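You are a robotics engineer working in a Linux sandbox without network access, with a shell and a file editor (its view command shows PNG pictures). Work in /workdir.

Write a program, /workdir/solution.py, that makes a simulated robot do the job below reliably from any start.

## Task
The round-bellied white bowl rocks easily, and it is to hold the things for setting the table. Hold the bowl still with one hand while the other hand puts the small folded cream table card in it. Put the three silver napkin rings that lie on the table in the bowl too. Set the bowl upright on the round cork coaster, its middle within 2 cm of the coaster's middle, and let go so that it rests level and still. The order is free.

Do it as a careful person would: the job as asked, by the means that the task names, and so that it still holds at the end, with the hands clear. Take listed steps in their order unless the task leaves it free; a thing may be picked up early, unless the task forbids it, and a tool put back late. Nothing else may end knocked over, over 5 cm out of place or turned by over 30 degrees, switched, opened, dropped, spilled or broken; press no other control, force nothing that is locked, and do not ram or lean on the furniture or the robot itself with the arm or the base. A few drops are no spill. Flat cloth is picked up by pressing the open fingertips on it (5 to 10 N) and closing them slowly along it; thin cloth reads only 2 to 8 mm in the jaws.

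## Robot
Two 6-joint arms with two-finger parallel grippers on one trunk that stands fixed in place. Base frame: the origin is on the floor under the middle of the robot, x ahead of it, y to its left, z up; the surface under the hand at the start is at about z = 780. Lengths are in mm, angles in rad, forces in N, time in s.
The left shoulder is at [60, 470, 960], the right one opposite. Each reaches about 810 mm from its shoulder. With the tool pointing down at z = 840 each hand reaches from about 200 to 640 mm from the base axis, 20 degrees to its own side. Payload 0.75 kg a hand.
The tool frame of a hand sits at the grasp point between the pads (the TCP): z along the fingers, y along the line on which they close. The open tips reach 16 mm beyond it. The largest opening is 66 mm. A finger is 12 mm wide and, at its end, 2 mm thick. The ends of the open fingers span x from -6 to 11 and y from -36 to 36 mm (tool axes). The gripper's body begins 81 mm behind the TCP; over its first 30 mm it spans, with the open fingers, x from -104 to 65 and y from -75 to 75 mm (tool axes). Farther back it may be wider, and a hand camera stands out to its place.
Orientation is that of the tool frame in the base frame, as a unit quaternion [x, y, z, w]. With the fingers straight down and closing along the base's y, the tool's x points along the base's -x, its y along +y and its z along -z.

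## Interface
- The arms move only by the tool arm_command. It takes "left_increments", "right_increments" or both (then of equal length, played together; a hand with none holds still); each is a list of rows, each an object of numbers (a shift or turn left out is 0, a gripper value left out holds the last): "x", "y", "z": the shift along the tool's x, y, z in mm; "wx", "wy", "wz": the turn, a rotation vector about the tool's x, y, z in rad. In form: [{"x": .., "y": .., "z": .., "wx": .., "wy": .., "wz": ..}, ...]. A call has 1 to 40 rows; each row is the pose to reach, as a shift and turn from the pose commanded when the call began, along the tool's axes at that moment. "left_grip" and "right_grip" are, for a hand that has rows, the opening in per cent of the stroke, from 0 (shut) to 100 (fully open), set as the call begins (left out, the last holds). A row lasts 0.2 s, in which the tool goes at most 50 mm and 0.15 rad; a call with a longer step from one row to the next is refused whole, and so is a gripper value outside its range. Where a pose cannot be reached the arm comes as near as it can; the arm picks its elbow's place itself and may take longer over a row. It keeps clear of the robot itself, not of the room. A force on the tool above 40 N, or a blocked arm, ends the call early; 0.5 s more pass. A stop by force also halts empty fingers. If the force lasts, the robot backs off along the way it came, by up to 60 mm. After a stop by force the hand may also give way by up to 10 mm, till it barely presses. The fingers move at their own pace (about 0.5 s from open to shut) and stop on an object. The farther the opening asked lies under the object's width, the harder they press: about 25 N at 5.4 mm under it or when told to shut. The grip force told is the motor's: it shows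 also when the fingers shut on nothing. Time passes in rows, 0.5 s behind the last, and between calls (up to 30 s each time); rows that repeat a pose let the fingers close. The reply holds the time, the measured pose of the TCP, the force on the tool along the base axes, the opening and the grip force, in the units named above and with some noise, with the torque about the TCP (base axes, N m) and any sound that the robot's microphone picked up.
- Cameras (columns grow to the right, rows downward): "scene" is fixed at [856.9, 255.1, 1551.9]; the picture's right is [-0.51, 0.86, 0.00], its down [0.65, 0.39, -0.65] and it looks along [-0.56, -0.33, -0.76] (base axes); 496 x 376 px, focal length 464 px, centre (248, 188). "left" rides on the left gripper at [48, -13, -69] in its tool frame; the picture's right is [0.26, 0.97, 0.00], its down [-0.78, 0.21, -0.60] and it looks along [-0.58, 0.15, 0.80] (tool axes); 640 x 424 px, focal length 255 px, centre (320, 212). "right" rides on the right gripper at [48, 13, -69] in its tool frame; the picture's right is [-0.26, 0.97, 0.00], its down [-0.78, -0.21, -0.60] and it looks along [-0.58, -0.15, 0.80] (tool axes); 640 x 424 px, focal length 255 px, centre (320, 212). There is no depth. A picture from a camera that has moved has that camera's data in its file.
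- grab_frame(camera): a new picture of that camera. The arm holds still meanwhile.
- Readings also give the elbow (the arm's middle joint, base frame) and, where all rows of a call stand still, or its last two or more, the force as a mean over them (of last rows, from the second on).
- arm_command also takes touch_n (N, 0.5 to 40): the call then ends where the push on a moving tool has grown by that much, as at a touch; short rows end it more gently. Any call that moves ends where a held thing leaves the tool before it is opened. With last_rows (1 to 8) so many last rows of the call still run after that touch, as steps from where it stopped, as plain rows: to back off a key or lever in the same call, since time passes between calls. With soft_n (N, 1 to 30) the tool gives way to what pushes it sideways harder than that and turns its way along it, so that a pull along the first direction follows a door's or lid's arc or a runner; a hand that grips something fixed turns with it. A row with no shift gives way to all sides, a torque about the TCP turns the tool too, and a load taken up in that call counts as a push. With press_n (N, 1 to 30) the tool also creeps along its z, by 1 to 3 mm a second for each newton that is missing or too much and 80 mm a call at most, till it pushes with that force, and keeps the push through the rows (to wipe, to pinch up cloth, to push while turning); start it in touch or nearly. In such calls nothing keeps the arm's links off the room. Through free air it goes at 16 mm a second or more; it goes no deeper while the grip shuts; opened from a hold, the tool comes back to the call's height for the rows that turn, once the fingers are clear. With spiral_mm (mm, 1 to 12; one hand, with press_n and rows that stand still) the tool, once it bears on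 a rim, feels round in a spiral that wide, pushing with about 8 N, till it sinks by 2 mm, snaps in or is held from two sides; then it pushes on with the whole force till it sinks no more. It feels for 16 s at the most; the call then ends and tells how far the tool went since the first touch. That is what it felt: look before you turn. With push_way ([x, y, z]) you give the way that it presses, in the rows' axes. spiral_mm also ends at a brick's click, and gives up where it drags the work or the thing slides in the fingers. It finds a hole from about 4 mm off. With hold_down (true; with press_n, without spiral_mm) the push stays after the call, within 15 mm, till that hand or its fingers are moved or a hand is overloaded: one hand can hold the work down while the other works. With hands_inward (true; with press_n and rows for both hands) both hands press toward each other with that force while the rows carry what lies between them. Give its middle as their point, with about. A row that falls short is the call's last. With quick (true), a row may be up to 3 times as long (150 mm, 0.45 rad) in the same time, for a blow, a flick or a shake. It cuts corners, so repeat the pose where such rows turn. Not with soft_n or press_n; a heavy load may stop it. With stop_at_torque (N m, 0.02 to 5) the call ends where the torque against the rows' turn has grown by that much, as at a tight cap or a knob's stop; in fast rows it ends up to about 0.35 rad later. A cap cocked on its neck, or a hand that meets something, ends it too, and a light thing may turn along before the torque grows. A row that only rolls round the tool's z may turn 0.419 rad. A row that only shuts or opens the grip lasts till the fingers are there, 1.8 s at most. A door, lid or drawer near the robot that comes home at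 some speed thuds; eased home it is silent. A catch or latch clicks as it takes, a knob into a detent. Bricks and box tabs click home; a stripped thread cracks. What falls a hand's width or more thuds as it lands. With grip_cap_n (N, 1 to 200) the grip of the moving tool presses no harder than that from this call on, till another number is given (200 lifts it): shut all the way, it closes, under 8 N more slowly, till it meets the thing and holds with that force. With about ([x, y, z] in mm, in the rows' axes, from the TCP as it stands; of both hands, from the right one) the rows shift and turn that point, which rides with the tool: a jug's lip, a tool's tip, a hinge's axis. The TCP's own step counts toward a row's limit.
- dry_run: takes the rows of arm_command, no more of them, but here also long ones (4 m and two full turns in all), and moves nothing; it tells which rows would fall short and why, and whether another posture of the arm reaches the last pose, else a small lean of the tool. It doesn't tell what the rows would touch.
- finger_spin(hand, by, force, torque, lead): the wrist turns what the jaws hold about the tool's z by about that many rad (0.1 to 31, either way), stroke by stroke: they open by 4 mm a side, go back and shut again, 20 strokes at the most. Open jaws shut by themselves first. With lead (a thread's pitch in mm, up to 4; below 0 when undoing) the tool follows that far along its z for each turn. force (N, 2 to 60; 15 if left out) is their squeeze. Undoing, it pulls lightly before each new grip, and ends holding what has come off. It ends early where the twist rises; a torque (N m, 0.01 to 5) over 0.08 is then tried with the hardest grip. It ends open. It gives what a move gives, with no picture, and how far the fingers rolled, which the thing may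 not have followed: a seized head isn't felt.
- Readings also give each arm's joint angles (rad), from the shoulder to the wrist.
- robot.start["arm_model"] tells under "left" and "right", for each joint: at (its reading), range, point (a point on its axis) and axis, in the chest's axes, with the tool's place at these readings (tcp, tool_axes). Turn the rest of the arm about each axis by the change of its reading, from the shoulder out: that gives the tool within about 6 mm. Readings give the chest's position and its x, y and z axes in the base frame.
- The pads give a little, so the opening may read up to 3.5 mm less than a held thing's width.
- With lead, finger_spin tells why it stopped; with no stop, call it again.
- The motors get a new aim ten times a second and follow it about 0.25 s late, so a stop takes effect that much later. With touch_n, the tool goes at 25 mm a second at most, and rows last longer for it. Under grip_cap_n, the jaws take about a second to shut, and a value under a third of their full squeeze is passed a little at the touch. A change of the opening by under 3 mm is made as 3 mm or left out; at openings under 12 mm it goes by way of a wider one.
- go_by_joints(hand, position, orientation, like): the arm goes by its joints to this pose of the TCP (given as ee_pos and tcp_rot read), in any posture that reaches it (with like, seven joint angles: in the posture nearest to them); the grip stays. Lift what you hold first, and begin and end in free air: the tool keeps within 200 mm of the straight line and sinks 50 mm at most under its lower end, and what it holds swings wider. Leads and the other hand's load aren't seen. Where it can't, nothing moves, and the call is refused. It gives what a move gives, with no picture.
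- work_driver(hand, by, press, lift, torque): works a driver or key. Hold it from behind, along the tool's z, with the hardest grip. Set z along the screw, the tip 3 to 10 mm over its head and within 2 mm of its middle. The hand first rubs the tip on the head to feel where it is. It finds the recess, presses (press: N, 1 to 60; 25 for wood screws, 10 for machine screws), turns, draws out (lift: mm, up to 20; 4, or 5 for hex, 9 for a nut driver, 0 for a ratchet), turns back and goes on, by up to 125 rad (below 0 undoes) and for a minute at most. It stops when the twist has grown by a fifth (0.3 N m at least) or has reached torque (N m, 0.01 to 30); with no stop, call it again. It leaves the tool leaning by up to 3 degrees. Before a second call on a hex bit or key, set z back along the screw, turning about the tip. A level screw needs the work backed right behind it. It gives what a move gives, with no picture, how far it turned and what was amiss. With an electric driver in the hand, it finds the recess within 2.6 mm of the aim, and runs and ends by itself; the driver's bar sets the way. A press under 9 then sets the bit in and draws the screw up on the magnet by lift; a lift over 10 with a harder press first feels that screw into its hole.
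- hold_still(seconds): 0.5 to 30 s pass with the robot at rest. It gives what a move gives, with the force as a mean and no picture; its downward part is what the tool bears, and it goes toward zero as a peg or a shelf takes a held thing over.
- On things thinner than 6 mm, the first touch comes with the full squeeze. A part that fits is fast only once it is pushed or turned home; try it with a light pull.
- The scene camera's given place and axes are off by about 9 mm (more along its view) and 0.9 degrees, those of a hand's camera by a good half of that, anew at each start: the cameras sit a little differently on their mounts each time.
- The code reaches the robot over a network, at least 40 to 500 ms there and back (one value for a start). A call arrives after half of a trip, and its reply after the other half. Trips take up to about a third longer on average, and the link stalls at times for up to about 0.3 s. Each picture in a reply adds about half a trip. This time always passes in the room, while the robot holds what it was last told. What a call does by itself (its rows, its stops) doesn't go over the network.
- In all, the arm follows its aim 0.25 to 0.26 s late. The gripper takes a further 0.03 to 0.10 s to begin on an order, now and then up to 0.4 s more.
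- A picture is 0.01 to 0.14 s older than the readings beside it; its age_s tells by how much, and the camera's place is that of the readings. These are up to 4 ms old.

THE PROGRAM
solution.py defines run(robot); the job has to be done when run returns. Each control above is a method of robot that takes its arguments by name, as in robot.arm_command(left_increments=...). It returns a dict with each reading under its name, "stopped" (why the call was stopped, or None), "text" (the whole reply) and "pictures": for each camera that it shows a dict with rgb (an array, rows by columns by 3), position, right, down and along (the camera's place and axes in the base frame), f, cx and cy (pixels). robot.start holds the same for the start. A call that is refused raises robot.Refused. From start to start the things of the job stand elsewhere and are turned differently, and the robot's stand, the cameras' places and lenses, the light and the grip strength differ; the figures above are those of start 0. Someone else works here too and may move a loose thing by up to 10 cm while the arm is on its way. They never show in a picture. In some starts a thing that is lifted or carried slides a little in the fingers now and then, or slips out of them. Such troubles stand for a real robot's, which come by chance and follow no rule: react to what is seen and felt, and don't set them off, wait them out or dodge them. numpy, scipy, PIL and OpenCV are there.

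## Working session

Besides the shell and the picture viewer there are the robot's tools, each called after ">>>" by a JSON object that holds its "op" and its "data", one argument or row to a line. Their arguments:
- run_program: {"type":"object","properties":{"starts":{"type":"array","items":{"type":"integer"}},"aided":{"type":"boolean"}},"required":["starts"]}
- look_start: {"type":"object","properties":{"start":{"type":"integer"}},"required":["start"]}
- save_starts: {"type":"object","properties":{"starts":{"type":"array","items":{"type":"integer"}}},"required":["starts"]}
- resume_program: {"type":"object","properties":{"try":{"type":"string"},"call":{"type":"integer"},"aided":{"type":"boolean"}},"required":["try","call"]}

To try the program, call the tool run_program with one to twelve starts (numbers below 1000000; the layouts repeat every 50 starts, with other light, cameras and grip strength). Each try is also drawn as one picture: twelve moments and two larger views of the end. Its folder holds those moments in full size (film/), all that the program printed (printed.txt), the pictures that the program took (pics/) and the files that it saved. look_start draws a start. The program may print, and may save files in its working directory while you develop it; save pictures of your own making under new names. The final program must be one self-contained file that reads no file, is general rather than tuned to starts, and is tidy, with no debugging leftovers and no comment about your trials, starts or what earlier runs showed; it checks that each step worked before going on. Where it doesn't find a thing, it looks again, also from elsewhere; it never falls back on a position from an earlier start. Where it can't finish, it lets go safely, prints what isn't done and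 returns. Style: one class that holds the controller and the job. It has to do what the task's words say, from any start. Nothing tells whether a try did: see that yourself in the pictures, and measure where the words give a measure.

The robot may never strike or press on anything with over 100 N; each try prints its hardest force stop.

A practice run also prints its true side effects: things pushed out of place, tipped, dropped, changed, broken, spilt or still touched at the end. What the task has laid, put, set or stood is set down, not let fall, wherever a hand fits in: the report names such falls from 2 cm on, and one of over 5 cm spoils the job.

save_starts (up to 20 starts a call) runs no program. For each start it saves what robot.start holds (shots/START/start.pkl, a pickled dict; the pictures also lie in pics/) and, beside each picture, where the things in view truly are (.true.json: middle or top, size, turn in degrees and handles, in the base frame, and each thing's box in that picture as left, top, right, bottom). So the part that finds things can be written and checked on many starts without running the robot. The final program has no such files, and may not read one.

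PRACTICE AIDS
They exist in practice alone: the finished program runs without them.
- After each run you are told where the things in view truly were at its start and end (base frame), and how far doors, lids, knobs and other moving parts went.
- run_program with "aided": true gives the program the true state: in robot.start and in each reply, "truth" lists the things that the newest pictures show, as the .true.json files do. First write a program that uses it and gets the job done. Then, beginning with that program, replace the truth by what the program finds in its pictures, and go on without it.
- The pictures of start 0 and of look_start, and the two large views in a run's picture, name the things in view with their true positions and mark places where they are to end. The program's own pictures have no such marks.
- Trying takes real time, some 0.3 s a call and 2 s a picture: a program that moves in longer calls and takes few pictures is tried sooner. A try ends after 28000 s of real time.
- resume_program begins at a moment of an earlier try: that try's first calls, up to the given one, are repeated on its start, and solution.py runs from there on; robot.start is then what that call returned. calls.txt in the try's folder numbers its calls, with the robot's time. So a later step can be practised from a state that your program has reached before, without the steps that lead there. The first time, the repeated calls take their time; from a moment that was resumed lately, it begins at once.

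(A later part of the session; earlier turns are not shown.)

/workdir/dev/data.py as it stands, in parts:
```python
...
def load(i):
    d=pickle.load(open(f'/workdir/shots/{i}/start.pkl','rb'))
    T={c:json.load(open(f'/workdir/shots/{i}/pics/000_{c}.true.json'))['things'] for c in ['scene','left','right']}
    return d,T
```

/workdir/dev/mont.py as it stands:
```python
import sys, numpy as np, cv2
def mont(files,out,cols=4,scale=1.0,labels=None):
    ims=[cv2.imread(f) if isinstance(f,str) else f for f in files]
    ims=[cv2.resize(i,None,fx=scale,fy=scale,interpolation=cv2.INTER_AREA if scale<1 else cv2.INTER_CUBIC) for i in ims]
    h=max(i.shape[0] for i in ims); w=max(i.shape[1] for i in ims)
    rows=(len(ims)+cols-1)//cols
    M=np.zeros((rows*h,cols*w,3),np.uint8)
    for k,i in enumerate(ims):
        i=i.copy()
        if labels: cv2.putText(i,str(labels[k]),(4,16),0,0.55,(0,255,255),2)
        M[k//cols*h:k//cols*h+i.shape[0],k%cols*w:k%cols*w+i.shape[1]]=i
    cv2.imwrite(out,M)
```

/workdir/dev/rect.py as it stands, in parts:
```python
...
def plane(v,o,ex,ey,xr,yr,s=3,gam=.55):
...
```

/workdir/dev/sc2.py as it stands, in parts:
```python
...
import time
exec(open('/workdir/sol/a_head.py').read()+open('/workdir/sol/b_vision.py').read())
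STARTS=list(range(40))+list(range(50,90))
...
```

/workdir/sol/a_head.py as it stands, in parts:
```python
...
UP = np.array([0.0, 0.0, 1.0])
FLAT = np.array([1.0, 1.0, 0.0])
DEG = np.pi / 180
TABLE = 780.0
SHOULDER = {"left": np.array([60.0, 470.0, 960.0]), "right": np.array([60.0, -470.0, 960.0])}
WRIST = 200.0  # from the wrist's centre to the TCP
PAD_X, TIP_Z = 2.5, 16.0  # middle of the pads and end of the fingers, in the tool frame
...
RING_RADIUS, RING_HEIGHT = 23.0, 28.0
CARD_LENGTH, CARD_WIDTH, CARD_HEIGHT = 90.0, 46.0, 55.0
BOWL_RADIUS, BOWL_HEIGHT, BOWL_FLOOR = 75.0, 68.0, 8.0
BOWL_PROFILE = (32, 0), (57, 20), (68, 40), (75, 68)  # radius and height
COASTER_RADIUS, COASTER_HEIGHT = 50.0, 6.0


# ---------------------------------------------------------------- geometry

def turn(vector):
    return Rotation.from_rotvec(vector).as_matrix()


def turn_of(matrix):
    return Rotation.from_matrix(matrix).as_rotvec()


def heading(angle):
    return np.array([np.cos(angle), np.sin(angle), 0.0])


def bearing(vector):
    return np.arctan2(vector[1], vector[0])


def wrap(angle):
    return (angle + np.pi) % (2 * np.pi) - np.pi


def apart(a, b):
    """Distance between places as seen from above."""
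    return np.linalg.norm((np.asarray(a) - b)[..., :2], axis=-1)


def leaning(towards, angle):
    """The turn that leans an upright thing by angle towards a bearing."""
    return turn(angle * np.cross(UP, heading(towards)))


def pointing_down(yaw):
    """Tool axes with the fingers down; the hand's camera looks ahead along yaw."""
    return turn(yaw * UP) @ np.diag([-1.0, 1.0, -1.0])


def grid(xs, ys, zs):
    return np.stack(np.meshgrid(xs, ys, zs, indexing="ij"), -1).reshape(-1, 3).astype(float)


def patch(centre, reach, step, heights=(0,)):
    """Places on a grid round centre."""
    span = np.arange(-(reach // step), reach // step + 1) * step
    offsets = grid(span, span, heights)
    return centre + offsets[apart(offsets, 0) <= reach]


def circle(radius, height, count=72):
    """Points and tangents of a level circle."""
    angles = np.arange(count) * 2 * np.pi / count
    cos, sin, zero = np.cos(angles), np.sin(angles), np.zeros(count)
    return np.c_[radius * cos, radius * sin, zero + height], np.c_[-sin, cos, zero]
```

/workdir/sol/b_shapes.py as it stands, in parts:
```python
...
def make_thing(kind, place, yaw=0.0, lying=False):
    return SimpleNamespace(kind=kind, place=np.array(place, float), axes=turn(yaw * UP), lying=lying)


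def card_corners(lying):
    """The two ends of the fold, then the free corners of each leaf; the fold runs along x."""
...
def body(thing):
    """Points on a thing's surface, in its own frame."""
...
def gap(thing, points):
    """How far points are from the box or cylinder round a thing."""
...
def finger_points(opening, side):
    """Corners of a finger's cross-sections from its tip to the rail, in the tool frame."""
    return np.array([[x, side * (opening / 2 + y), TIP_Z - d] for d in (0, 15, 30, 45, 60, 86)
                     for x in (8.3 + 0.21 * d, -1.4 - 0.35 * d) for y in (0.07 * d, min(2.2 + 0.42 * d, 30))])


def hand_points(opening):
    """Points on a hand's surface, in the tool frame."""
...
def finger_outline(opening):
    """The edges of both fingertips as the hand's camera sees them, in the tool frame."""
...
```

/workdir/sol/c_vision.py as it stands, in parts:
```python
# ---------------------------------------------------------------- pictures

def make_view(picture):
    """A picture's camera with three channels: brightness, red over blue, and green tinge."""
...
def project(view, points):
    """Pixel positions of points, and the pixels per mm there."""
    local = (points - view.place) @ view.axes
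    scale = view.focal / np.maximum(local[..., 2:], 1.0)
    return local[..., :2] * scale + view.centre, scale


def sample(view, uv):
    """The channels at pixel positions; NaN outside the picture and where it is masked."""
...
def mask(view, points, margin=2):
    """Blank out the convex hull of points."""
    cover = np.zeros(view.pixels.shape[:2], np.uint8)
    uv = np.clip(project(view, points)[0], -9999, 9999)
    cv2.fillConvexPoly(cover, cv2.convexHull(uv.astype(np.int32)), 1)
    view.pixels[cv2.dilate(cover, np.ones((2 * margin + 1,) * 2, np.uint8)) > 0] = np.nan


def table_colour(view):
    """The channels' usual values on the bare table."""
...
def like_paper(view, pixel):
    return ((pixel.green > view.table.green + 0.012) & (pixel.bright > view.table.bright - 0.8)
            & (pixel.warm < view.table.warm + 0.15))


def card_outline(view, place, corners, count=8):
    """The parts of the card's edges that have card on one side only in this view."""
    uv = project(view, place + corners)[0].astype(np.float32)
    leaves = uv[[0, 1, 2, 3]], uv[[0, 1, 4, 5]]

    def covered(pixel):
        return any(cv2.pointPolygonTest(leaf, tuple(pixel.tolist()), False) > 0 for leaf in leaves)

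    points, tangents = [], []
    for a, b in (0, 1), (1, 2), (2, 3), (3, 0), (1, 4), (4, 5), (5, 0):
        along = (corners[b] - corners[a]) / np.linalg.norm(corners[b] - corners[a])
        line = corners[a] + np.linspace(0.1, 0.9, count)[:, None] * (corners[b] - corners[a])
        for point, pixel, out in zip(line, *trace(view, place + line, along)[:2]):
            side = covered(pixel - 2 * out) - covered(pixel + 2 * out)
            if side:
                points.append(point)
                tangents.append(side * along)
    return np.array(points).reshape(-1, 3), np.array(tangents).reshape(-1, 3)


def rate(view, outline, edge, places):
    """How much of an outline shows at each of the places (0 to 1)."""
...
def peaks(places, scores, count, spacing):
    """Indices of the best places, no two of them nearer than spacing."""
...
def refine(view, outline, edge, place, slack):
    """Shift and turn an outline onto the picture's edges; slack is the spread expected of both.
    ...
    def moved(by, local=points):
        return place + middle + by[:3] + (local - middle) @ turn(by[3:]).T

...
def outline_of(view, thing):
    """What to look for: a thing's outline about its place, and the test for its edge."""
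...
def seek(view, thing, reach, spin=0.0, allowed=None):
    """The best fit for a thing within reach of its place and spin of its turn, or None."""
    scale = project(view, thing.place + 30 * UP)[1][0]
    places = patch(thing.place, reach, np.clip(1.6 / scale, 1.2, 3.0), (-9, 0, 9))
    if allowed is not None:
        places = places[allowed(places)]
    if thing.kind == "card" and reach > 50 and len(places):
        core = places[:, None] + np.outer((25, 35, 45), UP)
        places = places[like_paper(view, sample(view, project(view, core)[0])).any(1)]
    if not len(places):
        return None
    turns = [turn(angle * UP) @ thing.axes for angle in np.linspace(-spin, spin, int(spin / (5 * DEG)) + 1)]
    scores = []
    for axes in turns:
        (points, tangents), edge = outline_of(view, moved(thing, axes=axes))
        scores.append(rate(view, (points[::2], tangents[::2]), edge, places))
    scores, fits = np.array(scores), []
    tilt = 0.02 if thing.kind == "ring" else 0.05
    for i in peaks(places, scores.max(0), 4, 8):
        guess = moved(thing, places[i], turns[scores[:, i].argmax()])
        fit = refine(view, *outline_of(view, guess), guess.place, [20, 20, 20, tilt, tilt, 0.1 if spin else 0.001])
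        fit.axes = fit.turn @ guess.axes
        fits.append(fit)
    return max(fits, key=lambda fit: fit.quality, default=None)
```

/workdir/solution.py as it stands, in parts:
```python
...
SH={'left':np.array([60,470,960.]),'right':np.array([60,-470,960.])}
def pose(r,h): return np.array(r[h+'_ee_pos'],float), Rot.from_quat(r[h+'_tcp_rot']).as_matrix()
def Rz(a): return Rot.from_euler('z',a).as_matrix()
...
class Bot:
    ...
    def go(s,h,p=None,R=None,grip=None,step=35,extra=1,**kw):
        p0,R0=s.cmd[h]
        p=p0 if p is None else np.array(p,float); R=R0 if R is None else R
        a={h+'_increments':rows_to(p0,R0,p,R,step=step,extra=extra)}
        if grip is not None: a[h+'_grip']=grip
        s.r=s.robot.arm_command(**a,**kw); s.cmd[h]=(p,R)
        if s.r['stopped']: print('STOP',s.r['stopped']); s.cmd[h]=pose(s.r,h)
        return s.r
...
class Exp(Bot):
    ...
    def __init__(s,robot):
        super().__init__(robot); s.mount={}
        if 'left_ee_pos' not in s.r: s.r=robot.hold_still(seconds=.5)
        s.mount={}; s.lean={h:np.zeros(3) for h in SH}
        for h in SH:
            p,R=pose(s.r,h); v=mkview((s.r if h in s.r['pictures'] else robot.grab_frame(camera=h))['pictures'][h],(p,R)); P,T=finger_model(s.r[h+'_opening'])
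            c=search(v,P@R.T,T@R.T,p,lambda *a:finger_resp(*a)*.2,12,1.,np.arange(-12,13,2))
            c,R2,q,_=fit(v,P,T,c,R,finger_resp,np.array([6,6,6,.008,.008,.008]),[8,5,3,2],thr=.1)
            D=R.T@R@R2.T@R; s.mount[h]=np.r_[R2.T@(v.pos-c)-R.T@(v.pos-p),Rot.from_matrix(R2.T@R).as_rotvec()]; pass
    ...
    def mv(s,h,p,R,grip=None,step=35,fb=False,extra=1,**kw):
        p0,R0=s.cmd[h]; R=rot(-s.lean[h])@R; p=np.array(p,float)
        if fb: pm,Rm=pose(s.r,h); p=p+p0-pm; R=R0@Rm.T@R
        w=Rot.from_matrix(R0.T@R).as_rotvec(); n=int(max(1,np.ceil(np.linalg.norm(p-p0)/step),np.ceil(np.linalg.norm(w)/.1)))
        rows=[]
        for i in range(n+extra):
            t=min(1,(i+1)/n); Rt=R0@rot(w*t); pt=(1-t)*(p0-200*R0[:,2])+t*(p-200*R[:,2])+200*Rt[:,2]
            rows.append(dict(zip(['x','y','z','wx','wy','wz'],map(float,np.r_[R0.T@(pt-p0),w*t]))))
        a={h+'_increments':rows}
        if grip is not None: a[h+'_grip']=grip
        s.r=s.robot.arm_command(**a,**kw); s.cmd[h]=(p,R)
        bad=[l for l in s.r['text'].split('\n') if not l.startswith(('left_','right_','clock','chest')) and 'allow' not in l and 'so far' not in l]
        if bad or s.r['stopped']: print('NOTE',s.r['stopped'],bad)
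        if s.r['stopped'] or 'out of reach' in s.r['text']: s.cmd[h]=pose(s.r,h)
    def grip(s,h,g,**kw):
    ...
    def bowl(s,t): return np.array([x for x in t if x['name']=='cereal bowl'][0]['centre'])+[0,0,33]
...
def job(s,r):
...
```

```bash
cd /workdir; python - <<'E'
s=open('sol/a_head.py').read()
s=s.replace('''def pointing_down(yaw):
    """Tool axes with the fingers down; the hand's camera looks ahead along yaw."""
    return turn(yaw * UP) @ np.diag([-1.0, 1.0, -1.0])
''','''def pointing_down(yaw):
    """Tool axes with the fingers down; the hand's camera looks ahead along yaw."""
    return turn(np.multiply.outer(yaw, UP)) @ np.diag([-1.0, 1.0, -1.0])


def lean_and_yaw(axes):
    """Split tool axes into a level turn and the yaw of pointing_down."""
    across = np.cross(-UP, axes[..., 2])
    lean = across / np.sinc(np.arccos(np.clip(-axes[..., 2:, 2], -1, 1)) / np.pi)
    return lean, bearing(-(turn(-lean) @ axes)[..., 0])


def pose(place, axes):
    """A place and axes as a 4 x 4 matrix, or a stack of them."""
    place, axes = np.asarray(place, float), np.asarray(axes, float)
    matrix = np.zeros(np.broadcast_shapes(place.shape[:-1], axes.shape[:-2]) + (4, 4))
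    matrix[..., :3, 3], matrix[..., :3, :3], matrix[..., 3, 3] = place, axes, 1
    return matrix


def shifted(frame, by):
    return pose(frame[..., :3, 3] + by, frame[..., :3, :3])


def backed(frame, by):
    """A tool pose drawn back along the fingers."""
    return shifted(frame, -by * frame[..., :3, 2])


def carried(frame, points):
    """Points given in a frame, or in each of a stack of frames, as seen from outside."""
    return np.asarray(points) @ np.swapaxes(frame[..., :3, :3], -1, -2) + frame[..., None, :3, 3]
''')
s=s.replace("    return np.arctan2(vector[1], vector[0])","    return np.arctan2(vector[..., 1], vector[..., 0])")
s=s.replace("    return np.array([np.cos(angle), np.sin(angle), 0.0])","    return np.stack([np.cos(angle), np.sin(angle), 0.0 * angle], -1)")
s=s.replace('''COASTER_RADIUS, COASTER_HEIGHT = 50.0, 6.0
''','''COASTER_RADIUS, COASTER_HEIGHT = 50.0, 6.0
PLATFORM_EDGE, PLATFORM_TOP = 195.0, 855.0  # the robot's stand
DECOR_EDGE, DECOR_TOP = 640.0, 990.0  # tall things stand along the back of the table
TABLE_CORNERS = (205.0, -580.0), (700.0, 480.0)  # where things are looked for

EASY_REACH, FULL_REACH = 560.0, 588.0  # of the wrist, from the shoulder
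ROLL_LIMIT = 2.4
SAG = 16.0  # how far a hand may hang under its command

# Per kind of thing: the grip's opening on the way in and to let go (per cent), what it reads when
# it holds (mm), and the lift for carrying.
HANDLING = {
    "ring": SimpleNamespace(wide=100, loose=80, holding=(36, 50), lift=35),
    "card": SimpleNamespace(wide=70, loose=55, holding=(9, 32), lift=35),
    "bowl": SimpleNamespace(wide=55, loose=42, holding=(5, 17), lift=42),
}
# Where the rings go: bearing from the held side of the bowl, radius, and height of the underside.
# One stands on the floor; two lean on the opposite wall, which leaves a hollow for the card.
RING_SLOTS = (-90 * DEG, 11, BOWL_FLOOR + 3), (136 * DEG, 36, 38), (40 * DEG, 36, 38)
# The card's way in under the holding hand: distance before the bowl's middle, and height.
CARD_WAY = (70, 120), (30, 115), (8, 92), (0, 76)
''')
open('sol/a_head.py','w').write(s)
E
cat >> sol/b_shapes.py <<'E'


def frame_of(thing):
    return pose(thing.place, thing.axes)


def grips(thing):
    """The tool poses in which a thing can be taken, in its own frame, and what speaks against each."""
    if thing.kind == "bowl":
        sides = np.arange(-180, 180, 10) * DEG
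        axes = pointing_down(sides + np.pi / 2) @ turn([-14 * DEG, 0, 0])
        rim = (BOWL_RADIUS - 2) * heading(sides) + (BOWL_HEIGHT - 1) * UP
        return pose(rim - axes @ [PAD_X, 0, TIP_Z - 26], axes), np.zeros(len(sides))
    if thing.kind == "card":
        yaw, side = grid([0, 180], range(-10, 11, 5), [0]).T[:2] * DEG
        axes = pointing_down(yaw) @ turn([0, -20 * DEG, 0]) @ turn(np.outer(side, [1, 0, 0]))
        return pose((CARD_HEIGHT - 12) * UP - 20 * heading(yaw), axes), abs(side) / DEG
    yaws = (0, 180) if thing.lying else range(0, 360, 15)
    yaw, pitch, side = grid(yaws, range(0, 46, 5), (-8, 0, 8)).T * DEG
    axes = pointing_down(yaw) @ turn(np.c_[side, -pitch, 0 * yaw])
    return pose(21 * UP - axes @ [PAD_X, 0, TIP_Z - 7], axes), (0.4 * pitch + abs(side)) / DEG
E
cat > sol/d_job.py <<'E'


# ---------------------------------------------------------------- the robot and the job

class BowlFiller:
    """Runs both arms and does the job. A step that doesn't work out raises RuntimeError."""

    def __init__(self, robot):
        self.robot, self.reading = robot, robot.start
        self.left, self.right = self.hands = [
            SimpleNamespace(name=name, shoulder=shoulder, aim=self.read(name), lean=np.zeros(3), rise=0.0,
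                            mount=(np.zeros(3), np.eye(3)), load=None, grasp=None)
            for name, shoulder in SHOULDER.items()]
        self.bowl = self.coaster = self.card = self.station = None
        self.loose = []  # rings and card that are not in the bowl yet
        self.rings_in = 0

    # ------------------------------------------------------------ moving

    def read(self, name):
        return pose(self.reading[name + "_ee_pos"], Rotation.from_quat(self.reading[name + "_tcp_rot"]).as_matrix())

    def opening(self, hand):
        return self.reading[hand.name + "_opening"]

    def where(self, hand):
        """The hand's pose: its reading, put right by the lean and height that its camera has shown."""
        read = self.read(hand.name)
        return pose(read[:3, 3] + hand.rise * UP, turn(hand.lean) @ read[:3, :3])

    def roll(self, hand, frames):
        """How far tool poses are turned from the arm's own plane."""
        return wrap(lean_and_yaw(frames[..., :3, :3])[1] - bearing(frames[..., :3, 3] - hand.shoulder))

    def stretch(self, hand, frames):
        return np.linalg.norm(backed(frames, WRIST)[..., :3, 3] - hand.shoulder, axis=-1)

    def way(self, hand, start, end, step=35.0, angle=0.1):
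        """Poses from start to end that don't wind up the wrist."""
        ends = np.array([start, end])
        leans = lean_and_yaw(ends[:, :3, :3])[0]
        yaws = bearing(ends[:, :3, 3] - hand.shoulder) + self.roll(hand, ends)
        swing = np.hypot(np.linalg.norm(leans[1] - leans[0]), yaws[1] - yaws[0])
        count = int(max(np.linalg.norm(end[:3, 3] - start[:3, 3]) / step, swing / angle)) + 1
        places, leans, yaws = (np.linspace(a, b, count + 1)[1:] for a, b in (ends[:, :3, 3], leans, yaws))
        return pose(places, turn(leans) @ pointing_down(yaws))

    def command(self, hand, frames, grip=None, **options):
        """Send a hand through poses, given as its readings are, and check that all went well."""
        if grip is not None:
            options[hand.name + "_grip"] = grip
        for first in range(0, len(frames), 40):
            part = frames[first:first + 40]
            options[hand.name + "_increments"] = [
                dict(zip(("x", "y", "z", "wx", "wy", "wz"), map(float, (*step[:3, 3], *turn_of(step[:3, :3])))))
                for step in np.linalg.inv(hand.aim) @ part]
            self.reading = self.robot.arm_command(**options)
            hand.aim = part[-1]
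            if self.reading["stopped"] or "out of reach" in self.reading["text"]:
                hand.aim = self.read(hand.name)
                raise RuntimeError(f"the {hand.name} hand stopped: {self.reading['stopped'] or 'out of reach'}")
        for each in self.hands:
            if each.load is not None and not self.holds(each):
                raise RuntimeError(f"the {each.load.kind} is not in the {each.name} hand")

    def move(self, hand, goal, step=35.0, corrections=0, grip=None):
        """Go straight to a pose. Each correction adds what the soft arm trails its command by."""
        goal = pose(goal[:3, 3] - hand.rise * UP, turn(-hand.lean) @ goal[:3, :3])
        for attempt in range(max(corrections, 1)):
            aim, read = goal, self.read(hand.name)
            if attempt and np.linalg.norm(read[:3, 3] - goal[:3, 3]) < 2.5:
                break
            if corrections:
                trail = np.clip(hand.aim[:3, 3] - read[:3, 3], -25, 25)
                aim = pose(goal[:3, 3] + trail, hand.aim[:3, :3] @ read[:3, :3].T @ goal[:3, :3])
            gently = hand.load is not None
            frames = self.way(hand, hand.aim, aim, min(step, 25) if gently else step, 0.08 if gently else 0.11)
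            self.command(hand, np.concatenate([frames, frames[-1:]]), grip)

    def set_grip(self, hand, grip, force=200):
        self.command(hand, np.array([hand.aim] * 5), grip, grip_cap_n=force)

    def holds(self, hand):
        low, high = HANDLING[hand.load.kind].holding
        return low < self.opening(hand) < high

    # ------------------------------------------------------------ planning

    def obstacles(self, but=()):
        spared = [*but, *(hand.load for hand in self.hands)]
        return [thing for thing in (self.bowl, self.coaster, *self.loose)
                if thing is not None and not any(thing is other for other in spared)]

    def room(self, hand, frames, opening, but=()):
        """The clearance of a hand and its load in each of the poses."""
        shape = hand_points(opening)
        room = carried(frames, shape[shape[:, 2] < -20])[..., 2].min(-1) - TABLE
        if hand.load is not None:
            shape = np.vstack([shape, carried(np.linalg.inv(hand.grasp), body(hand.load))])
        points = carried(frames, shape)
        x, y, z = np.moveaxis(points, -1, 0)
        back = max([DECOR_EDGE] + [thing.place[0] + 45 for thing in self.loose])
        gaps = [np.maximum(x - PLATFORM_EDGE, z - PLATFORM_TOP), np.maximum(back - x, z - DECOR_TOP)]
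        gaps += [gap(thing, points) for thing in self.obstacles(but)]
        return np.minimum(room, np.min(gaps, 0).min(-1))

    def strain(self, hand, frames, opening, but=()):
        """What speaks against each of the poses and the way into it; infinite where it can't be done."""
        stretch, roll = self.stretch(hand, frames), abs(self.roll(hand, frames))
        strain, able = np.full(len(frames), np.inf), (stretch < FULL_REACH) & (roll < ROLL_LIMIT)
        if able.any():
            room = np.min([self.room(hand, backed(frames[able], by), opening, but) for by in (0, 35, 75)], 0)
            strain[able] = np.where(room > 2, 2.0 * np.maximum(25 - room, 0), np.inf)
        return strain + 0.6 * np.maximum(stretch - EASY_REACH, 0) + 0.08 * roll / DEG

    def within_reach(self, hand, target, anchor, axes):
        """The pose that puts anchor (tool frame) on target, leaning no more than the reach demands."""
        outward = bearing(target - hand.shoulder)
        for angle in np.arange(0, 50, 2) * DEG:
            leant = leaning(outward, -angle) @ axes
            frame = pose(target - leant @ anchor, leant)
            if self.stretch(hand, frame) < EASY_REACH + 5:
                break
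        return frame

    def at_height(self, hand, frame, height):
        """A pose lifted to a height, and drawn in as far as the reach demands."""
        frame = shifted(frame, (height - frame[2, 3]) * UP)
        inward = -heading(bearing(frame[:3, 3] - hand.shoulder))
        return shifted(frame, max(self.stretch(hand, frame) - FULL_REACH + 8, 0) * inward)

    def travel(self, hand, goal, grip=None):
        """Go up, across at the lowest clear height, and down to a pose."""
        start = self.where(hand)
        needed = 10 if hand.load is not None else 25
        lowest = min(start[2, 3], goal[2, 3])
        for height in np.arange(lowest, 1060, 15):
            high = [self.at_height(hand, frame, max(height, frame[2, 3])) for frame in (start, goal)]
            frames = shifted(self.way(hand, *high, 15.0), -SAG * UP)
            if self.room(hand, frames, self.opening(hand) if grip is None else 66).min() > needed:
                break
        if high[0][2, 3] > start[2, 3] + 3:
            self.move(hand, high[0])
        self.move(hand, high[1], grip=grip)
        if high[1][2, 3] > goal[2, 3] + 3:
            self.move(hand, goal)

    def park(self, hand):
        place = np.array([290, 0.9 * hand.shoulder[1], 1000])
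        if np.linalg.norm(self.where(hand)[:3, 3] - place) > 40:
            self.travel(hand, pose(place, pointing_down(bearing(place - hand.shoulder))))

    def make_way_for(self, hand):
        for other in self.hands:
            if other is not hand and other.load is None:
                self.park(other)

    # ------------------------------------------------------------ looking

    def picture(self, camera):
        return self.robot.grab_frame(camera=camera)["pictures"][camera]

    def calibrate(self, hand):
        """Find how the camera really sits on the hand from where it sees the fingertips."""
        view, tool = make_view(self.picture(hand.name)), self.read(hand.name)
        outline = [part @ tool[:3, :3].T for part in finger_outline(self.opening(hand))]
        places = patch(tool[:3, 3], 14, 1, np.arange(-16, 17, 2))
        best = places[rate(view, outline, finger_edge, places).argmax()]
        fit = refine(view, outline, finger_edge, best, [6, 6, 6, 0.008, 0.008, 0.008])
        if fit.quality < 0.7:
            return False
        shift = tool[:3, 3] + fit.turn.T @ (view.place - fit.place) - view.place
        hand.mount = view.axes.T @ shift, view.axes.T @ fit.turn.T @ view.axes
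        return True

    def hand_view(self, hand):
        """A picture from a hand, with its fingers blanked out."""
        view, tool = make_view(self.picture(hand.name)), self.where(hand)
        view.place, view.axes = view.place + view.axes @ hand.mount[0] + hand.rise * UP, view.axes @ hand.mount[1]
        self.tilt_view(view, tool[:3, 3], hand.lean)
        for side in (-1, 1):
            mask(view, carried(tool, finger_points(self.opening(hand), side)))
        view.table = table_colour(view)
        return view

    @staticmethod
    def tilt_view(view, pivot, lean):
        view.place, view.axes = pivot + turn(lean) @ (view.place - pivot), turn(lean) @ view.axes

    def adopt(self, hand, view, thing, fit):
        """Take over a fit. Things stand level on the table, so any tilt or height in it is the hand's."""
        lean, tcp = np.cross(fit.axes[:, 2], UP), self.where(hand)[:3, 3]
        place = tcp + turn(lean) @ (fit.place - tcp)
        rise = thing.place[2] - place[2]
        self.tilt_view(view, tcp, lean)
        view.place = view.place + rise * UP
        hand.lean, hand.rise = hand.lean + lean, hand.rise + rise
        thing.place, thing.axes = place + rise * UP, turn(bearing(fit.axes[:, 0]) * UP)

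    def spot(self, view, thing, reach, spin=0.0, least=0.4):
        """A convincing fit of a thing near its place, not on top of another thing, or None."""
        others = [other for other in self.obstacles([thing]) if other.sure and other.kind != "coaster"]

        def allowed(places):
            free = [gap(other, places) > 10 for other in others if thing.kind != "coaster"]
            return np.all(free + [(places[:, :2] > TABLE_CORNERS[0]).all(1), (places[:, :2] < TABLE_CORNERS[1]).all(1)], 0)

        fit = seek(view, thing, reach, spin, allowed)
        return fit if fit and fit.quality > CONVINCING[thing.kind] and fit.seen > least else None

    def check(self, hand, thing, least=0.4):
        """Look whether a thing is where it should be, and note its exact place."""
        view = self.hand_view(hand)
        if hand.load is not None:
            mask(view, carried(self.where(hand) @ np.linalg.inv(hand.grasp), body(hand.load)), 4)
        fit = self.spot(view, thing, 24, 10 * DEG * (thing.kind == "card" or thing.lying), least)
        if fit is None:
            thing.sure = False
            raise RuntimeError(f"the {thing.kind} is not where it was")
        self.adopt(hand, view, thing, fit)

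    def scene_places(self, kind, count):
        """Where the scene camera shows things of a kind, the likeliest first, with their scores."""
        view = self.scene
        (x0, y0), (x1, y1) = TABLE_CORNERS
        step = 2.5 if kind == "ring" else 4
        places = grid(np.arange(x0, x1, step), np.arange(y0, y1, step), [TABLE])
        if kind in ("ring", "card"):
            places = places[apart(places, self.bowl.place) > BOWL_RADIUS + 15]
        if kind == "card":
            places = places[paper_near(view, places)]
            outlines = [card_outline(view, np.array([380, 80, TABLE]), card_corners(False) @ turn(yaw * UP).T, 5)
                        for yaw in np.arange(0, 180, 10) * DEG]
            scores = np.max([rate(view, outline, card_edge, places) for outline in outlines], 0)
        else:
            outline, edge = {"bowl": (circle(BOWL_RADIUS, BOWL_HEIGHT - 2, 48), bowl_edge),
                             "coaster": (circle(COASTER_RADIUS, COASTER_HEIGHT, 36), coaster_edge),
                             "ring": (circle(RING_RADIUS - 1.5, RING_HEIGHT, 20), far_ring_edge)}[kind]
            scores = rate(view, outline, edge, places)
        return [(places[i], scores[i]) for i in peaks(places, scores, count, 36 if kind == "ring" else 70)]

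    def scene_view(self, picture=None):
        if picture is None:
            for hand in self.hands:
                self.park(hand)
            picture = self.picture("scene")
        self.scene = make_view(picture)
        self.scene.table = table_colour(self.scene)

    def hand_for(self, place):
        return min(self.hands, key=lambda hand: apart(place, hand.shoulder))

    def look_round(self, thing, place, twist=0.0):
        """Search for a thing from above a place; other things in view are noted too."""
        hand = {"bowl": self.right, "coaster": self.right, "card": self.left}.get(thing.kind, self.hand_for(place))
        if apart(place, hand.shoulder) > 720 or hand.load is not None:
            hand = self.hand_for(place)
        self.make_way_for(hand)
        axes = pointing_down(bearing(place - hand.shoulder) + twist)
        self.travel(hand, self.within_reach(hand, place + 25 * UP, [-40, 0, 185], axes), grip=100)
        view = self.hand_view(hand)
        guess = moved(thing, place)
        fit = self.spot(view, guess, 135, np.pi / 2 * (thing.kind == "card"), 0.5)
        if fit is None:
            return False
        self.adopt(hand, view, thing, fit)
        thing.sure = True
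        for other in self.obstacles():
            if not other.sure and apart(other.place, place) < 200:
                fit = self.spot(view, other, 45, np.pi / 2 * (other.kind == "card"), 0.85)
                if fit is not None:
                    self.adopt(hand, view, other, fit)
                    other.sure = True
        return True

    def find(self, thing):
        """Look for a thing at its last place, then where the scene camera suggests, then all over."""
        last = thing.place
        if self.look_round(thing, last) or self.look_round(thing, last, 70 * DEG):
            return True
        self.scene_view()
        known = [other for other in self.obstacles([thing]) if other.sure]
        hints = [place for place, _ in self.scene_places(thing.kind, 5)
                 if all(apart(place, other.place) > 50 for other in known)]
        sweep = grid([320, 500], np.arange(-420, 421, 168), [TABLE])
        sweep = sweep[np.argsort(apart(sweep, last))]
        return any(self.look_round(thing, place) for place in [*hints[:3], *sweep])

    def survey(self):
        """Find everything roughly in the scene camera's first picture."""
        self.scene_view(self.robot.start["pictures"]["scene"])
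        self.bowl = make_thing("bowl", self.scene_places("bowl", 1)[0][0])
        self.coaster = make_thing("coaster", self.scene_places("coaster", 1)[0][0])
        self.card = make_thing("card", self.scene_places("card", 1)[0][0])
        self.loose = [make_thing("ring", place) for place, _ in self.scene_places("ring", 3)] + [self.card]

    # ------------------------------------------------------------ handling

    def best_grip(self, thing):
        """The hand, the pose in the thing's frame and the strain of the easiest way to take a thing."""
        frames, costs = grips(thing)
        if thing is self.bowl and self.rings_in:
            costs[abs(bearing(frames[:, :3, 3])) > 5 * DEG] = np.inf
        hands = {"bowl": [self.right], "card": [self.left]}.get(thing.kind, self.hands)
        opening = HANDLING[thing.kind].wide * 0.66
        options = [(hand, costs + self.strain(hand, frame_of(thing) @ frames, opening, [thing])) for hand in hands]
        hand, costs = min(options, key=lambda option: option[1].min())
        return hand, frames[costs.argmin()], costs.min()

    def take(self, thing):
        """Close in on a thing, looking on the way, and grip it."""
        hand, grasp, strain = self.best_grip(thing)
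        if not np.isfinite(strain):
            raise RuntimeError(f"no hand can get at the {thing.kind}")
        self.make_way_for(hand)
        self.travel(hand, backed(frame_of(thing) @ grasp, 115), grip=HANDLING[thing.kind].wide)
        self.move(hand, backed(frame_of(thing) @ grasp, 80))
        self.check(hand, thing)
        self.move(hand, backed(frame_of(thing) @ grasp, 35), 15, 1)
        self.check(hand, thing)
        self.move(hand, frame_of(thing) @ grasp, 10, 2)
        self.set_grip(hand, 0, 3 if thing.kind == "card" else 200)
        grasp = np.linalg.inv(frame_of(thing)) @ self.where(hand)
        if thing.kind != "bowl":
            grasp = shifted(grasp, -grasp[:3, 1] * (grasp[:3, 1] @ (grasp[:3, 3] - 25 * UP)))
        hand.load, hand.grasp = thing, grasp
        if not self.holds(hand):
            hand.load, thing.sure = None, False
            raise RuntimeError(f"the {hand.name} hand missed the {thing.kind}")
        return hand

    def lift(self, hand):
        self.move(hand, shifted(self.where(hand), HANDLING[hand.load.kind].lift * UP), 12)

    def let_go(self, hand, retreat):
        thing, hand.load = hand.load, None
        self.set_grip(hand, HANDLING[thing.kind].loose)
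        self.move(hand, shifted(self.where(hand), retreat), 15)

    def set_down(self, hand, frame):
        """Carry the load low to a frame on the table and rest it there, still holding."""
        thing, goal = hand.load, frame @ hand.grasp
        self.travel(hand, shifted(goal, HANDLING[thing.kind].lift * UP))
        self.move(hand, shifted(goal, 15 * UP), 10)
        self.move(hand, shifted(goal, -2 * UP), 6, 2)
        thing.place, thing.axes = frame[:3, 3], frame[:3, :3]

    def withdraw(self, hand):
        self.let_go(hand, -95 * self.where(hand)[:3, 2])

    # ------------------------------------------------------------ the job

    def in_the_way(self, thing, station):
        """Whether a thing hinders the bowl on its way to a station, or the hands at work there."""
        track = np.linspace(self.bowl.place, station, 12)
        if gap(thing, track).min() < BOWL_RADIUS + (22 if thing.kind == "ring" else 28):
            return True
        return thing.kind == "card" and (thing.place[1] < station[1] + 100 or apart(thing.place, station) < 135)

    def choose_station(self):
        """Where the bowl is filled: in easy reach of both hands, with the least to clear away."""
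        places = [place for place in [self.bowl.place, *grid(range(320, 401, 10), range(-90, 31, 10), [TABLE])]
                  if 530 < apart(place, self.left.shoulder) < 605 and 305 < place[0] < 405 and place[1] < 31]

        def effort(place):
            clearing = sum((2 if thing.kind == "card" else 1) * self.in_the_way(thing, place) for thing in self.loose)
            return (clearing + 10 * (apart(place, self.coaster.place) < 100) + (place is not self.bowl.place)
                    + apart(place, [340, -25, TABLE]) / 200)

        return min(places, key=effort)

    def put_aside(self, hand):
        """Set a ring or the card down on the nearest free place in easy reach."""
        thing, here = hand.load, self.where(hand)[:3, 3]
        places = grid(range(290, 521, 15), range(-260, 341, 15), [TABLE])
        places = places[(apart(places, hand.shoulder) < 560) & (apart(places, hand.shoulder) > 270)]
        yaws = bearing(places - hand.shoulder) - lean_and_yaw(hand.grasp[:3, :3])[1]
        frames = pose(places, turn(np.outer(yaws, UP)))
        costs = self.strain(hand, frames @ hand.grasp, 66) + 0.15 * apart(places, here)
        for i in np.argsort(costs)[:np.isfinite(costs).sum()]:
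            trial = moved(thing, places[i], frames[i, :3, :3])
            near = [gap(other, carried(frames[i], body(thing))).min() for other in self.obstacles()]
            if min(near) > 35 and not self.in_the_way(trial, self.station):
                self.set_down(hand, frames[i])
                return self.withdraw(hand)
        raise RuntimeError(f"there is no free place for the {thing.kind}")

    def clear_away(self, thing):
        hand = self.take(thing)
        self.lift(hand)
        self.put_aside(hand)

    def bring_bowl(self):
        hand = self.take(self.bowl)
        self.lift(hand)
        side = bearing(self.station - self.left.shoulder)
        self.set_down(hand, pose(self.station, turn((side - bearing(hand.grasp[:3, 3])) * UP)))
        self.withdraw(hand)

    def put_ring(self, ring):
        """Take a ring and lower it into its slot in the bowl."""
        if not self.rings_in:
            self.bowl.axes = turn(bearing(self.bowl.place - self.left.shoulder) * UP)
        hand = self.take(ring)
        self.lift(hand)
        if np.linalg.norm(lean_and_yaw(hand.grasp[:3, :3])[0]) > 19 * DEG:
            return self.put_aside(hand)
        side, radius, height = RING_SLOTS[self.rings_in]
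        side += bearing(self.bowl.axes[:, 0])
        facing = side + np.pi * (abs(wrap(side - bearing(self.bowl.place - hand.shoulder))) > np.pi / 2)
        shape = carried(np.linalg.inv(hand.grasp), body(ring))

        def over_slot(above):
            slot = self.bowl.place + radius * heading(side)
            axes = self.within_reach(hand, slot + 100 * UP, shape.mean(0), pointing_down(facing))[:3, :3]
            ring_points = shape @ axes.T
            return pose(slot + above * UP - [*ring_points.mean(0)[:2], ring_points[:, 2].min()], axes)

        self.travel(hand, over_slot(BOWL_HEIGHT + 45))
        self.move(hand, over_slot(BOWL_HEIGHT + 28), 12)
        self.check(hand, self.bowl, 0.3)
        self.move(hand, over_slot(BOWL_HEIGHT - 4), 10, 1)
        self.check(hand, self.bowl, 0.3)
        self.move(hand, over_slot(height), 7, 2 if not self.rings_in else 1)
        self.loose = [thing for thing in self.loose if thing is not ring]
        self.rings_in += 1
        self.let_go(hand, 115 * UP - 0.4 * radius * heading(side))

    def put_card(self):
        """The right hand holds the bowl while the left one lays the card in, rolled onto its side."""
        if self.right.load is None:
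            self.take(self.bowl)
        hand = self.take(self.card)
        self.lift(hand)
        side = bearing(self.bowl.axes[:, 0])
        along, across = heading(side), heading(side + np.pi / 2)
        axes = leaning(side + np.pi / 2, 50 * DEG) @ pointing_down(side) @ turn([0, -20 * DEG, 0])
        middle = carried(np.linalg.inv(hand.grasp), [CARD_HEIGHT / 2 * UP])[0]

        def on_the_way(before, height):
            return pose(self.bowl.place - before * along - 12 * across + height * UP - axes @ middle, axes)

        self.travel(hand, on_the_way(130, 150))
        self.move(hand, on_the_way(*CARD_WAY[0]), 15)
        for before, height in CARD_WAY[1:]:
            if before > 0:
                self.check(hand, self.bowl, 0.25)
            self.move(hand, on_the_way(before, height), 10, 1)
        self.loose = [thing for thing in self.loose if thing is not self.card]
        self.let_go(hand, -110 * axes[:, 2])
        self.park(hand)

    def set_on_coaster(self):
        """Carry the bowl to the coaster, stopping beside it for a look, and let go."""
        hand = self.right if self.right.load is not None else self.take(self.bowl)
        self.lift(hand)
        held = bearing(hand.grasp[:3, 3])
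        sides = np.arange(-180, 0, 5) * DEG
        frames = pose(self.coaster.place + COASTER_HEIGHT * UP, turn(np.outer(sides - held, UP)))
        costs = self.strain(hand, frames @ hand.grasp, 30, [self.coaster])
        costs += 0.1 * abs(wrap(sides - held - bearing(self.bowl.axes[:, 0]))) / DEG
        side, axes = sides[costs.argmin()], frames[costs.argmin(), :3, :3]
        beside = pose(self.coaster.place - 105 * heading(side) + HANDLING["bowl"].lift * UP, axes)
        self.travel(hand, beside @ hand.grasp)
        self.check(hand, self.coaster)
        self.set_down(hand, pose(self.coaster.place + COASTER_HEIGHT * UP, axes))
        self.withdraw(hand)
        self.park(hand)

    def next_step(self):
        """Do what is due; False once nothing is left."""
        for thing in self.obstacles():
            if not thing.sure and not self.find(thing):
                raise RuntimeError(f"the {thing.kind} is nowhere to be seen")
        if not self.loose:
            if apart(self.bowl.place, self.coaster.place) < 12:
                return False
            self.set_on_coaster()
            return True
        if self.station is None:
            self.station = self.choose_station()
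        hindering = [thing for thing in self.loose if self.in_the_way(thing, self.station)]
        rings = [thing for thing in self.loose if thing.kind == "ring"]
        if apart(self.bowl.place, self.station) > 22:
            if hindering:
                self.clear_away(min(hindering, key=lambda thing: self.best_grip(thing)[2]))
            else:
                self.bring_bowl()
        elif rings:
            self.put_ring(min(rings, key=lambda ring: self.best_grip(ring)[2]))
        elif hindering:
            self.clear_away(self.card)
        else:
            self.put_card()
        return True

    def free_hands(self):
        """After a mishap: set down what is still held, open up and get clear."""
        for hand in self.hands:
            if hand.load is not None and not self.holds(hand):
                hand.load.place = (self.where(hand) @ np.linalg.inv(hand.grasp))[:3, 3] * FLAT + TABLE * UP
                hand.load.sure, hand.load = False, None
        for hand in self.hands:
            if hand.load is self.bowl:
                here = self.where(hand) @ np.linalg.inv(hand.grasp)
                self.set_down(hand, pose(here[:3, 3] * FLAT + TABLE * UP, turn(bearing(here[:3, 0]) * UP)))
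                self.withdraw(hand)
            elif hand.load is not None:
                self.put_aside(hand)
            elif self.where(hand)[2, 3] < 900:
                self.set_grip(hand, max(self.opening(hand) / 0.66 - 1, 55))
                self.move(hand, backed(self.where(hand), 95), 15)

    def run(self):
        for hand in self.hands:
            self.calibrate(hand)
        self.survey()
        mishaps = 0
        while mishaps < 8:
            try:
                if mishaps and self.troubled:
                    self.free_hands()
                self.troubled = False
                if not self.next_step():
                    return
            except (RuntimeError, self.robot.Refused) as trouble:
                print(trouble)
                mishaps += 1
                self.troubled = True


def run(robot):
    BowlFiller(robot).run()
E
python - <<'E'
s=open('/workdir/sol/c_vision.py').read()
s=s.replace('''        core = places[:, None] + np.outer((25, 35, 45), UP)
        places = places[like_paper(view, sample(view, project(view, core)[0])).any(1)]
''','''        places = places[paper_near(view, places)]
''')
s=s.replace('''def card_outline(''','''def paper_near(view, places):
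    """Whether there is any card colour at a card's height over each place."""
    core = places[:, None] + np.outer((25, 35, 45), UP)
    return like_paper(view, sample(view, project(view, core)[0])).any(1)


def card_outline(''')
open('/workdir/sol/c_vision.py','w').write(s)
s=open('/workdir/sol/b_shapes.py').read()
s=s.replace("axes=turn(yaw * UP), lying=lying)","axes=turn(yaw * UP), lying=lying,\n                           sure=False)")
open('/workdir/sol/b_shapes.py','w').write(s)
s=open('/workdir/sol/a_head.py').read()
s=s.replace('''# Where the rings go''','''CONVINCING = {"ring": 0.56, "card": 0.52, "bowl": 0.5, "coaster": 0.5}  # least quality of a fit
# Where the rings go''')
open('/workdir/sol/a_head.py','w').write(s)
E
cat > dev/hook.py <<'E'


# ==== dev hook
import pickle, time, traceback
np.set_printoptions(precision=0, suppress=True, linewidth=200)
LOG = []; TRACE = []; _job = []
def _say(*a): TRACE.append(f"{_job[0].reading.get('clock', 0):6.1f} c{_calls[0]:3d} " + " ".join(map(str, a)))
_calls = [0]
class _Robot:
    def __init__(s, r): s.r = r; s.start = r.start; s.Refused = r.Refused
    def __getattr__(s, n):
        f = getattr(s.r, n)
        def g(**k):
            out = f(**k); _calls[0] += 1
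            if n == 'grab_frame':
                j = _job[0]; c = k['camera']; p = out['pictures'][c]
                LOG.append(dict(cam=c, call=_calls[0], pic={**p, 'rgb': cv2.imencode('.png', np.asarray(p['rgb']))[1]}, truth=out.get('truth'), fits=[], r={a: b for a, b in j.reading.items() if a not in ('pictures', 'truth')}, hands={h.name: pickle.loads(pickle.dumps(h)) for h in j.hands}))
            elif n == 'arm_command':
                h = 'left' if 'left_increments' in k else 'right'
                ex = [l for l in out['text'].split('\n') if not l.startswith(('left_', 'right_', 'clock', 'chest')) and 'allow' not in l and 'so far' not in l]
                _say('      cmd', h[0], len(k[h + '_increments']), np.array(out[h + '_ee_pos']), 'o', out[h + '_opening'], 'F', np.array(out[h + '_contact_force']), *ex)
            return out
        return g
def _wrap(name):
    f = getattr(BowlFiller, name)
    def g(s, *a, **k):
        _say(name, *[getattr(x, 'name', None) or f"{x.kind}{x.place[:2]}" for x in a if isinstance(x, SimpleNamespace)])
        return f(s, *a, **k)
    setattr(BowlFiller, name, g)
for _n in HOOKED: _wrap(_n)
_seek = seek
def seek(view, thing, reach, *a, **k):
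    t = time.process_time(); f = _seek(view, thing, reach, *a, **k)
    if f is None: _say('    seek', thing.kind, reach, 'none'); return f
    ol = outline_of(view, moved(thing, f.place, f.axes))[0][0]
    if thing.kind in ('bowl', 'coaster'): ol = ol @ f.turn.T
    if LOG: LOG[-1]['fits'].append((thing.kind, f.quality, project(view, f.place + ol)[0] if len(ol) else np.zeros((0, 2))))
    _say('    seek', f'#{len(LOG) - 1}', thing.kind + 'L' * thing.lying, reach, f'q{f.quality:.2f} s{f.seen:.2f}', f.place, 'd', f.place - thing.place, 'tilt', np.cross(f.axes[:, 2], UP)[:2] / DEG, f'{time.process_time() - t:.1f}s')
    return f
_print = print
def print(*a): _say('PRINT', *a); _print(f'c{_calls[0]}', *a)
def run(robot):
    j = BowlFiller(_Robot(robot)); _job.append(j)
    try: MAIN(j)
    except Exception: _print(traceback.format_exc()[-700:])
    finally:
        pickle.dump(LOG, open('log2.pkl', 'wb')); open('trace.txt', 'w').write('\n'.join(TRACE) + '\n')
E
cat > build.sh <<'E'
#!/bin/bash
# build.sh [final | extra.py]
cd /workdir; cat sol/[a-d]_*.py > solution.py
if [ "$1" != final ]; then
python - >> solution.py <<'P'
import re
s=open('/workdir/sol/d_job.py').read()
names=[n for n in re.findall(r'    def (\w+)',s) if n in 'look_round find take lift let_go set_down put_aside clear_away bring_bowl put_ring put_card set_on_coaster free_hands verify inspect take_lying_card'.split()]
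print(f'\nHOOKED = {names}\nMAIN = lambda j: j.run()')
P
cat dev/hook.py >> solution.py; [ -n "$1" ] && cat $1 >> solution.py
fi
python -c "import ast;ast.parse(open('/workdir/solution.py').read())"
E
chmod +x build.sh; ./build.sh
cat > dev/v.py <<'E'
# v.py RUN "[idx]" cols scale : pictures of a try with the fits drawn in
import sys,pickle,cv2,glob,numpy as np; sys.path.insert(0,'/workdir/dev')
from mont import mont
ims=[];lab=[]
for run in sorted(glob.glob(f'/workdir/runs/{sys.argv[1]}')):
  L=pickle.load(open(run+'/log2.pkl','rb')); n=len(L)
  for i in eval(sys.argv[2]):
    if i>=n: continue
    l=L[i]; im=cv2.imdecode(l['pic']['rgb'],1)[:,:,::-1].copy()
    for k,q,uv in l['fits']:
        for u in np.clip(uv,-99,9999): cv2.circle(im,(int(u[0]),int(u[1])),1,(0,255,0) if q>.5 else (0,0,255),-1)
    ims.append(im); lab.append(f"{run.split('start')[-1]}#{i%n} "+' '.join(f'{k[:2]}{q:.2f}' for k,q,_ in l['fits']))
mont(ims,'/workdir/dev/m.png',int(sys.argv[3]) if len(sys.argv)>3 else 5,float(sys.argv[4]) if len(sys.argv)>4 else .5,lab)
E
```

```text
(no output)
```

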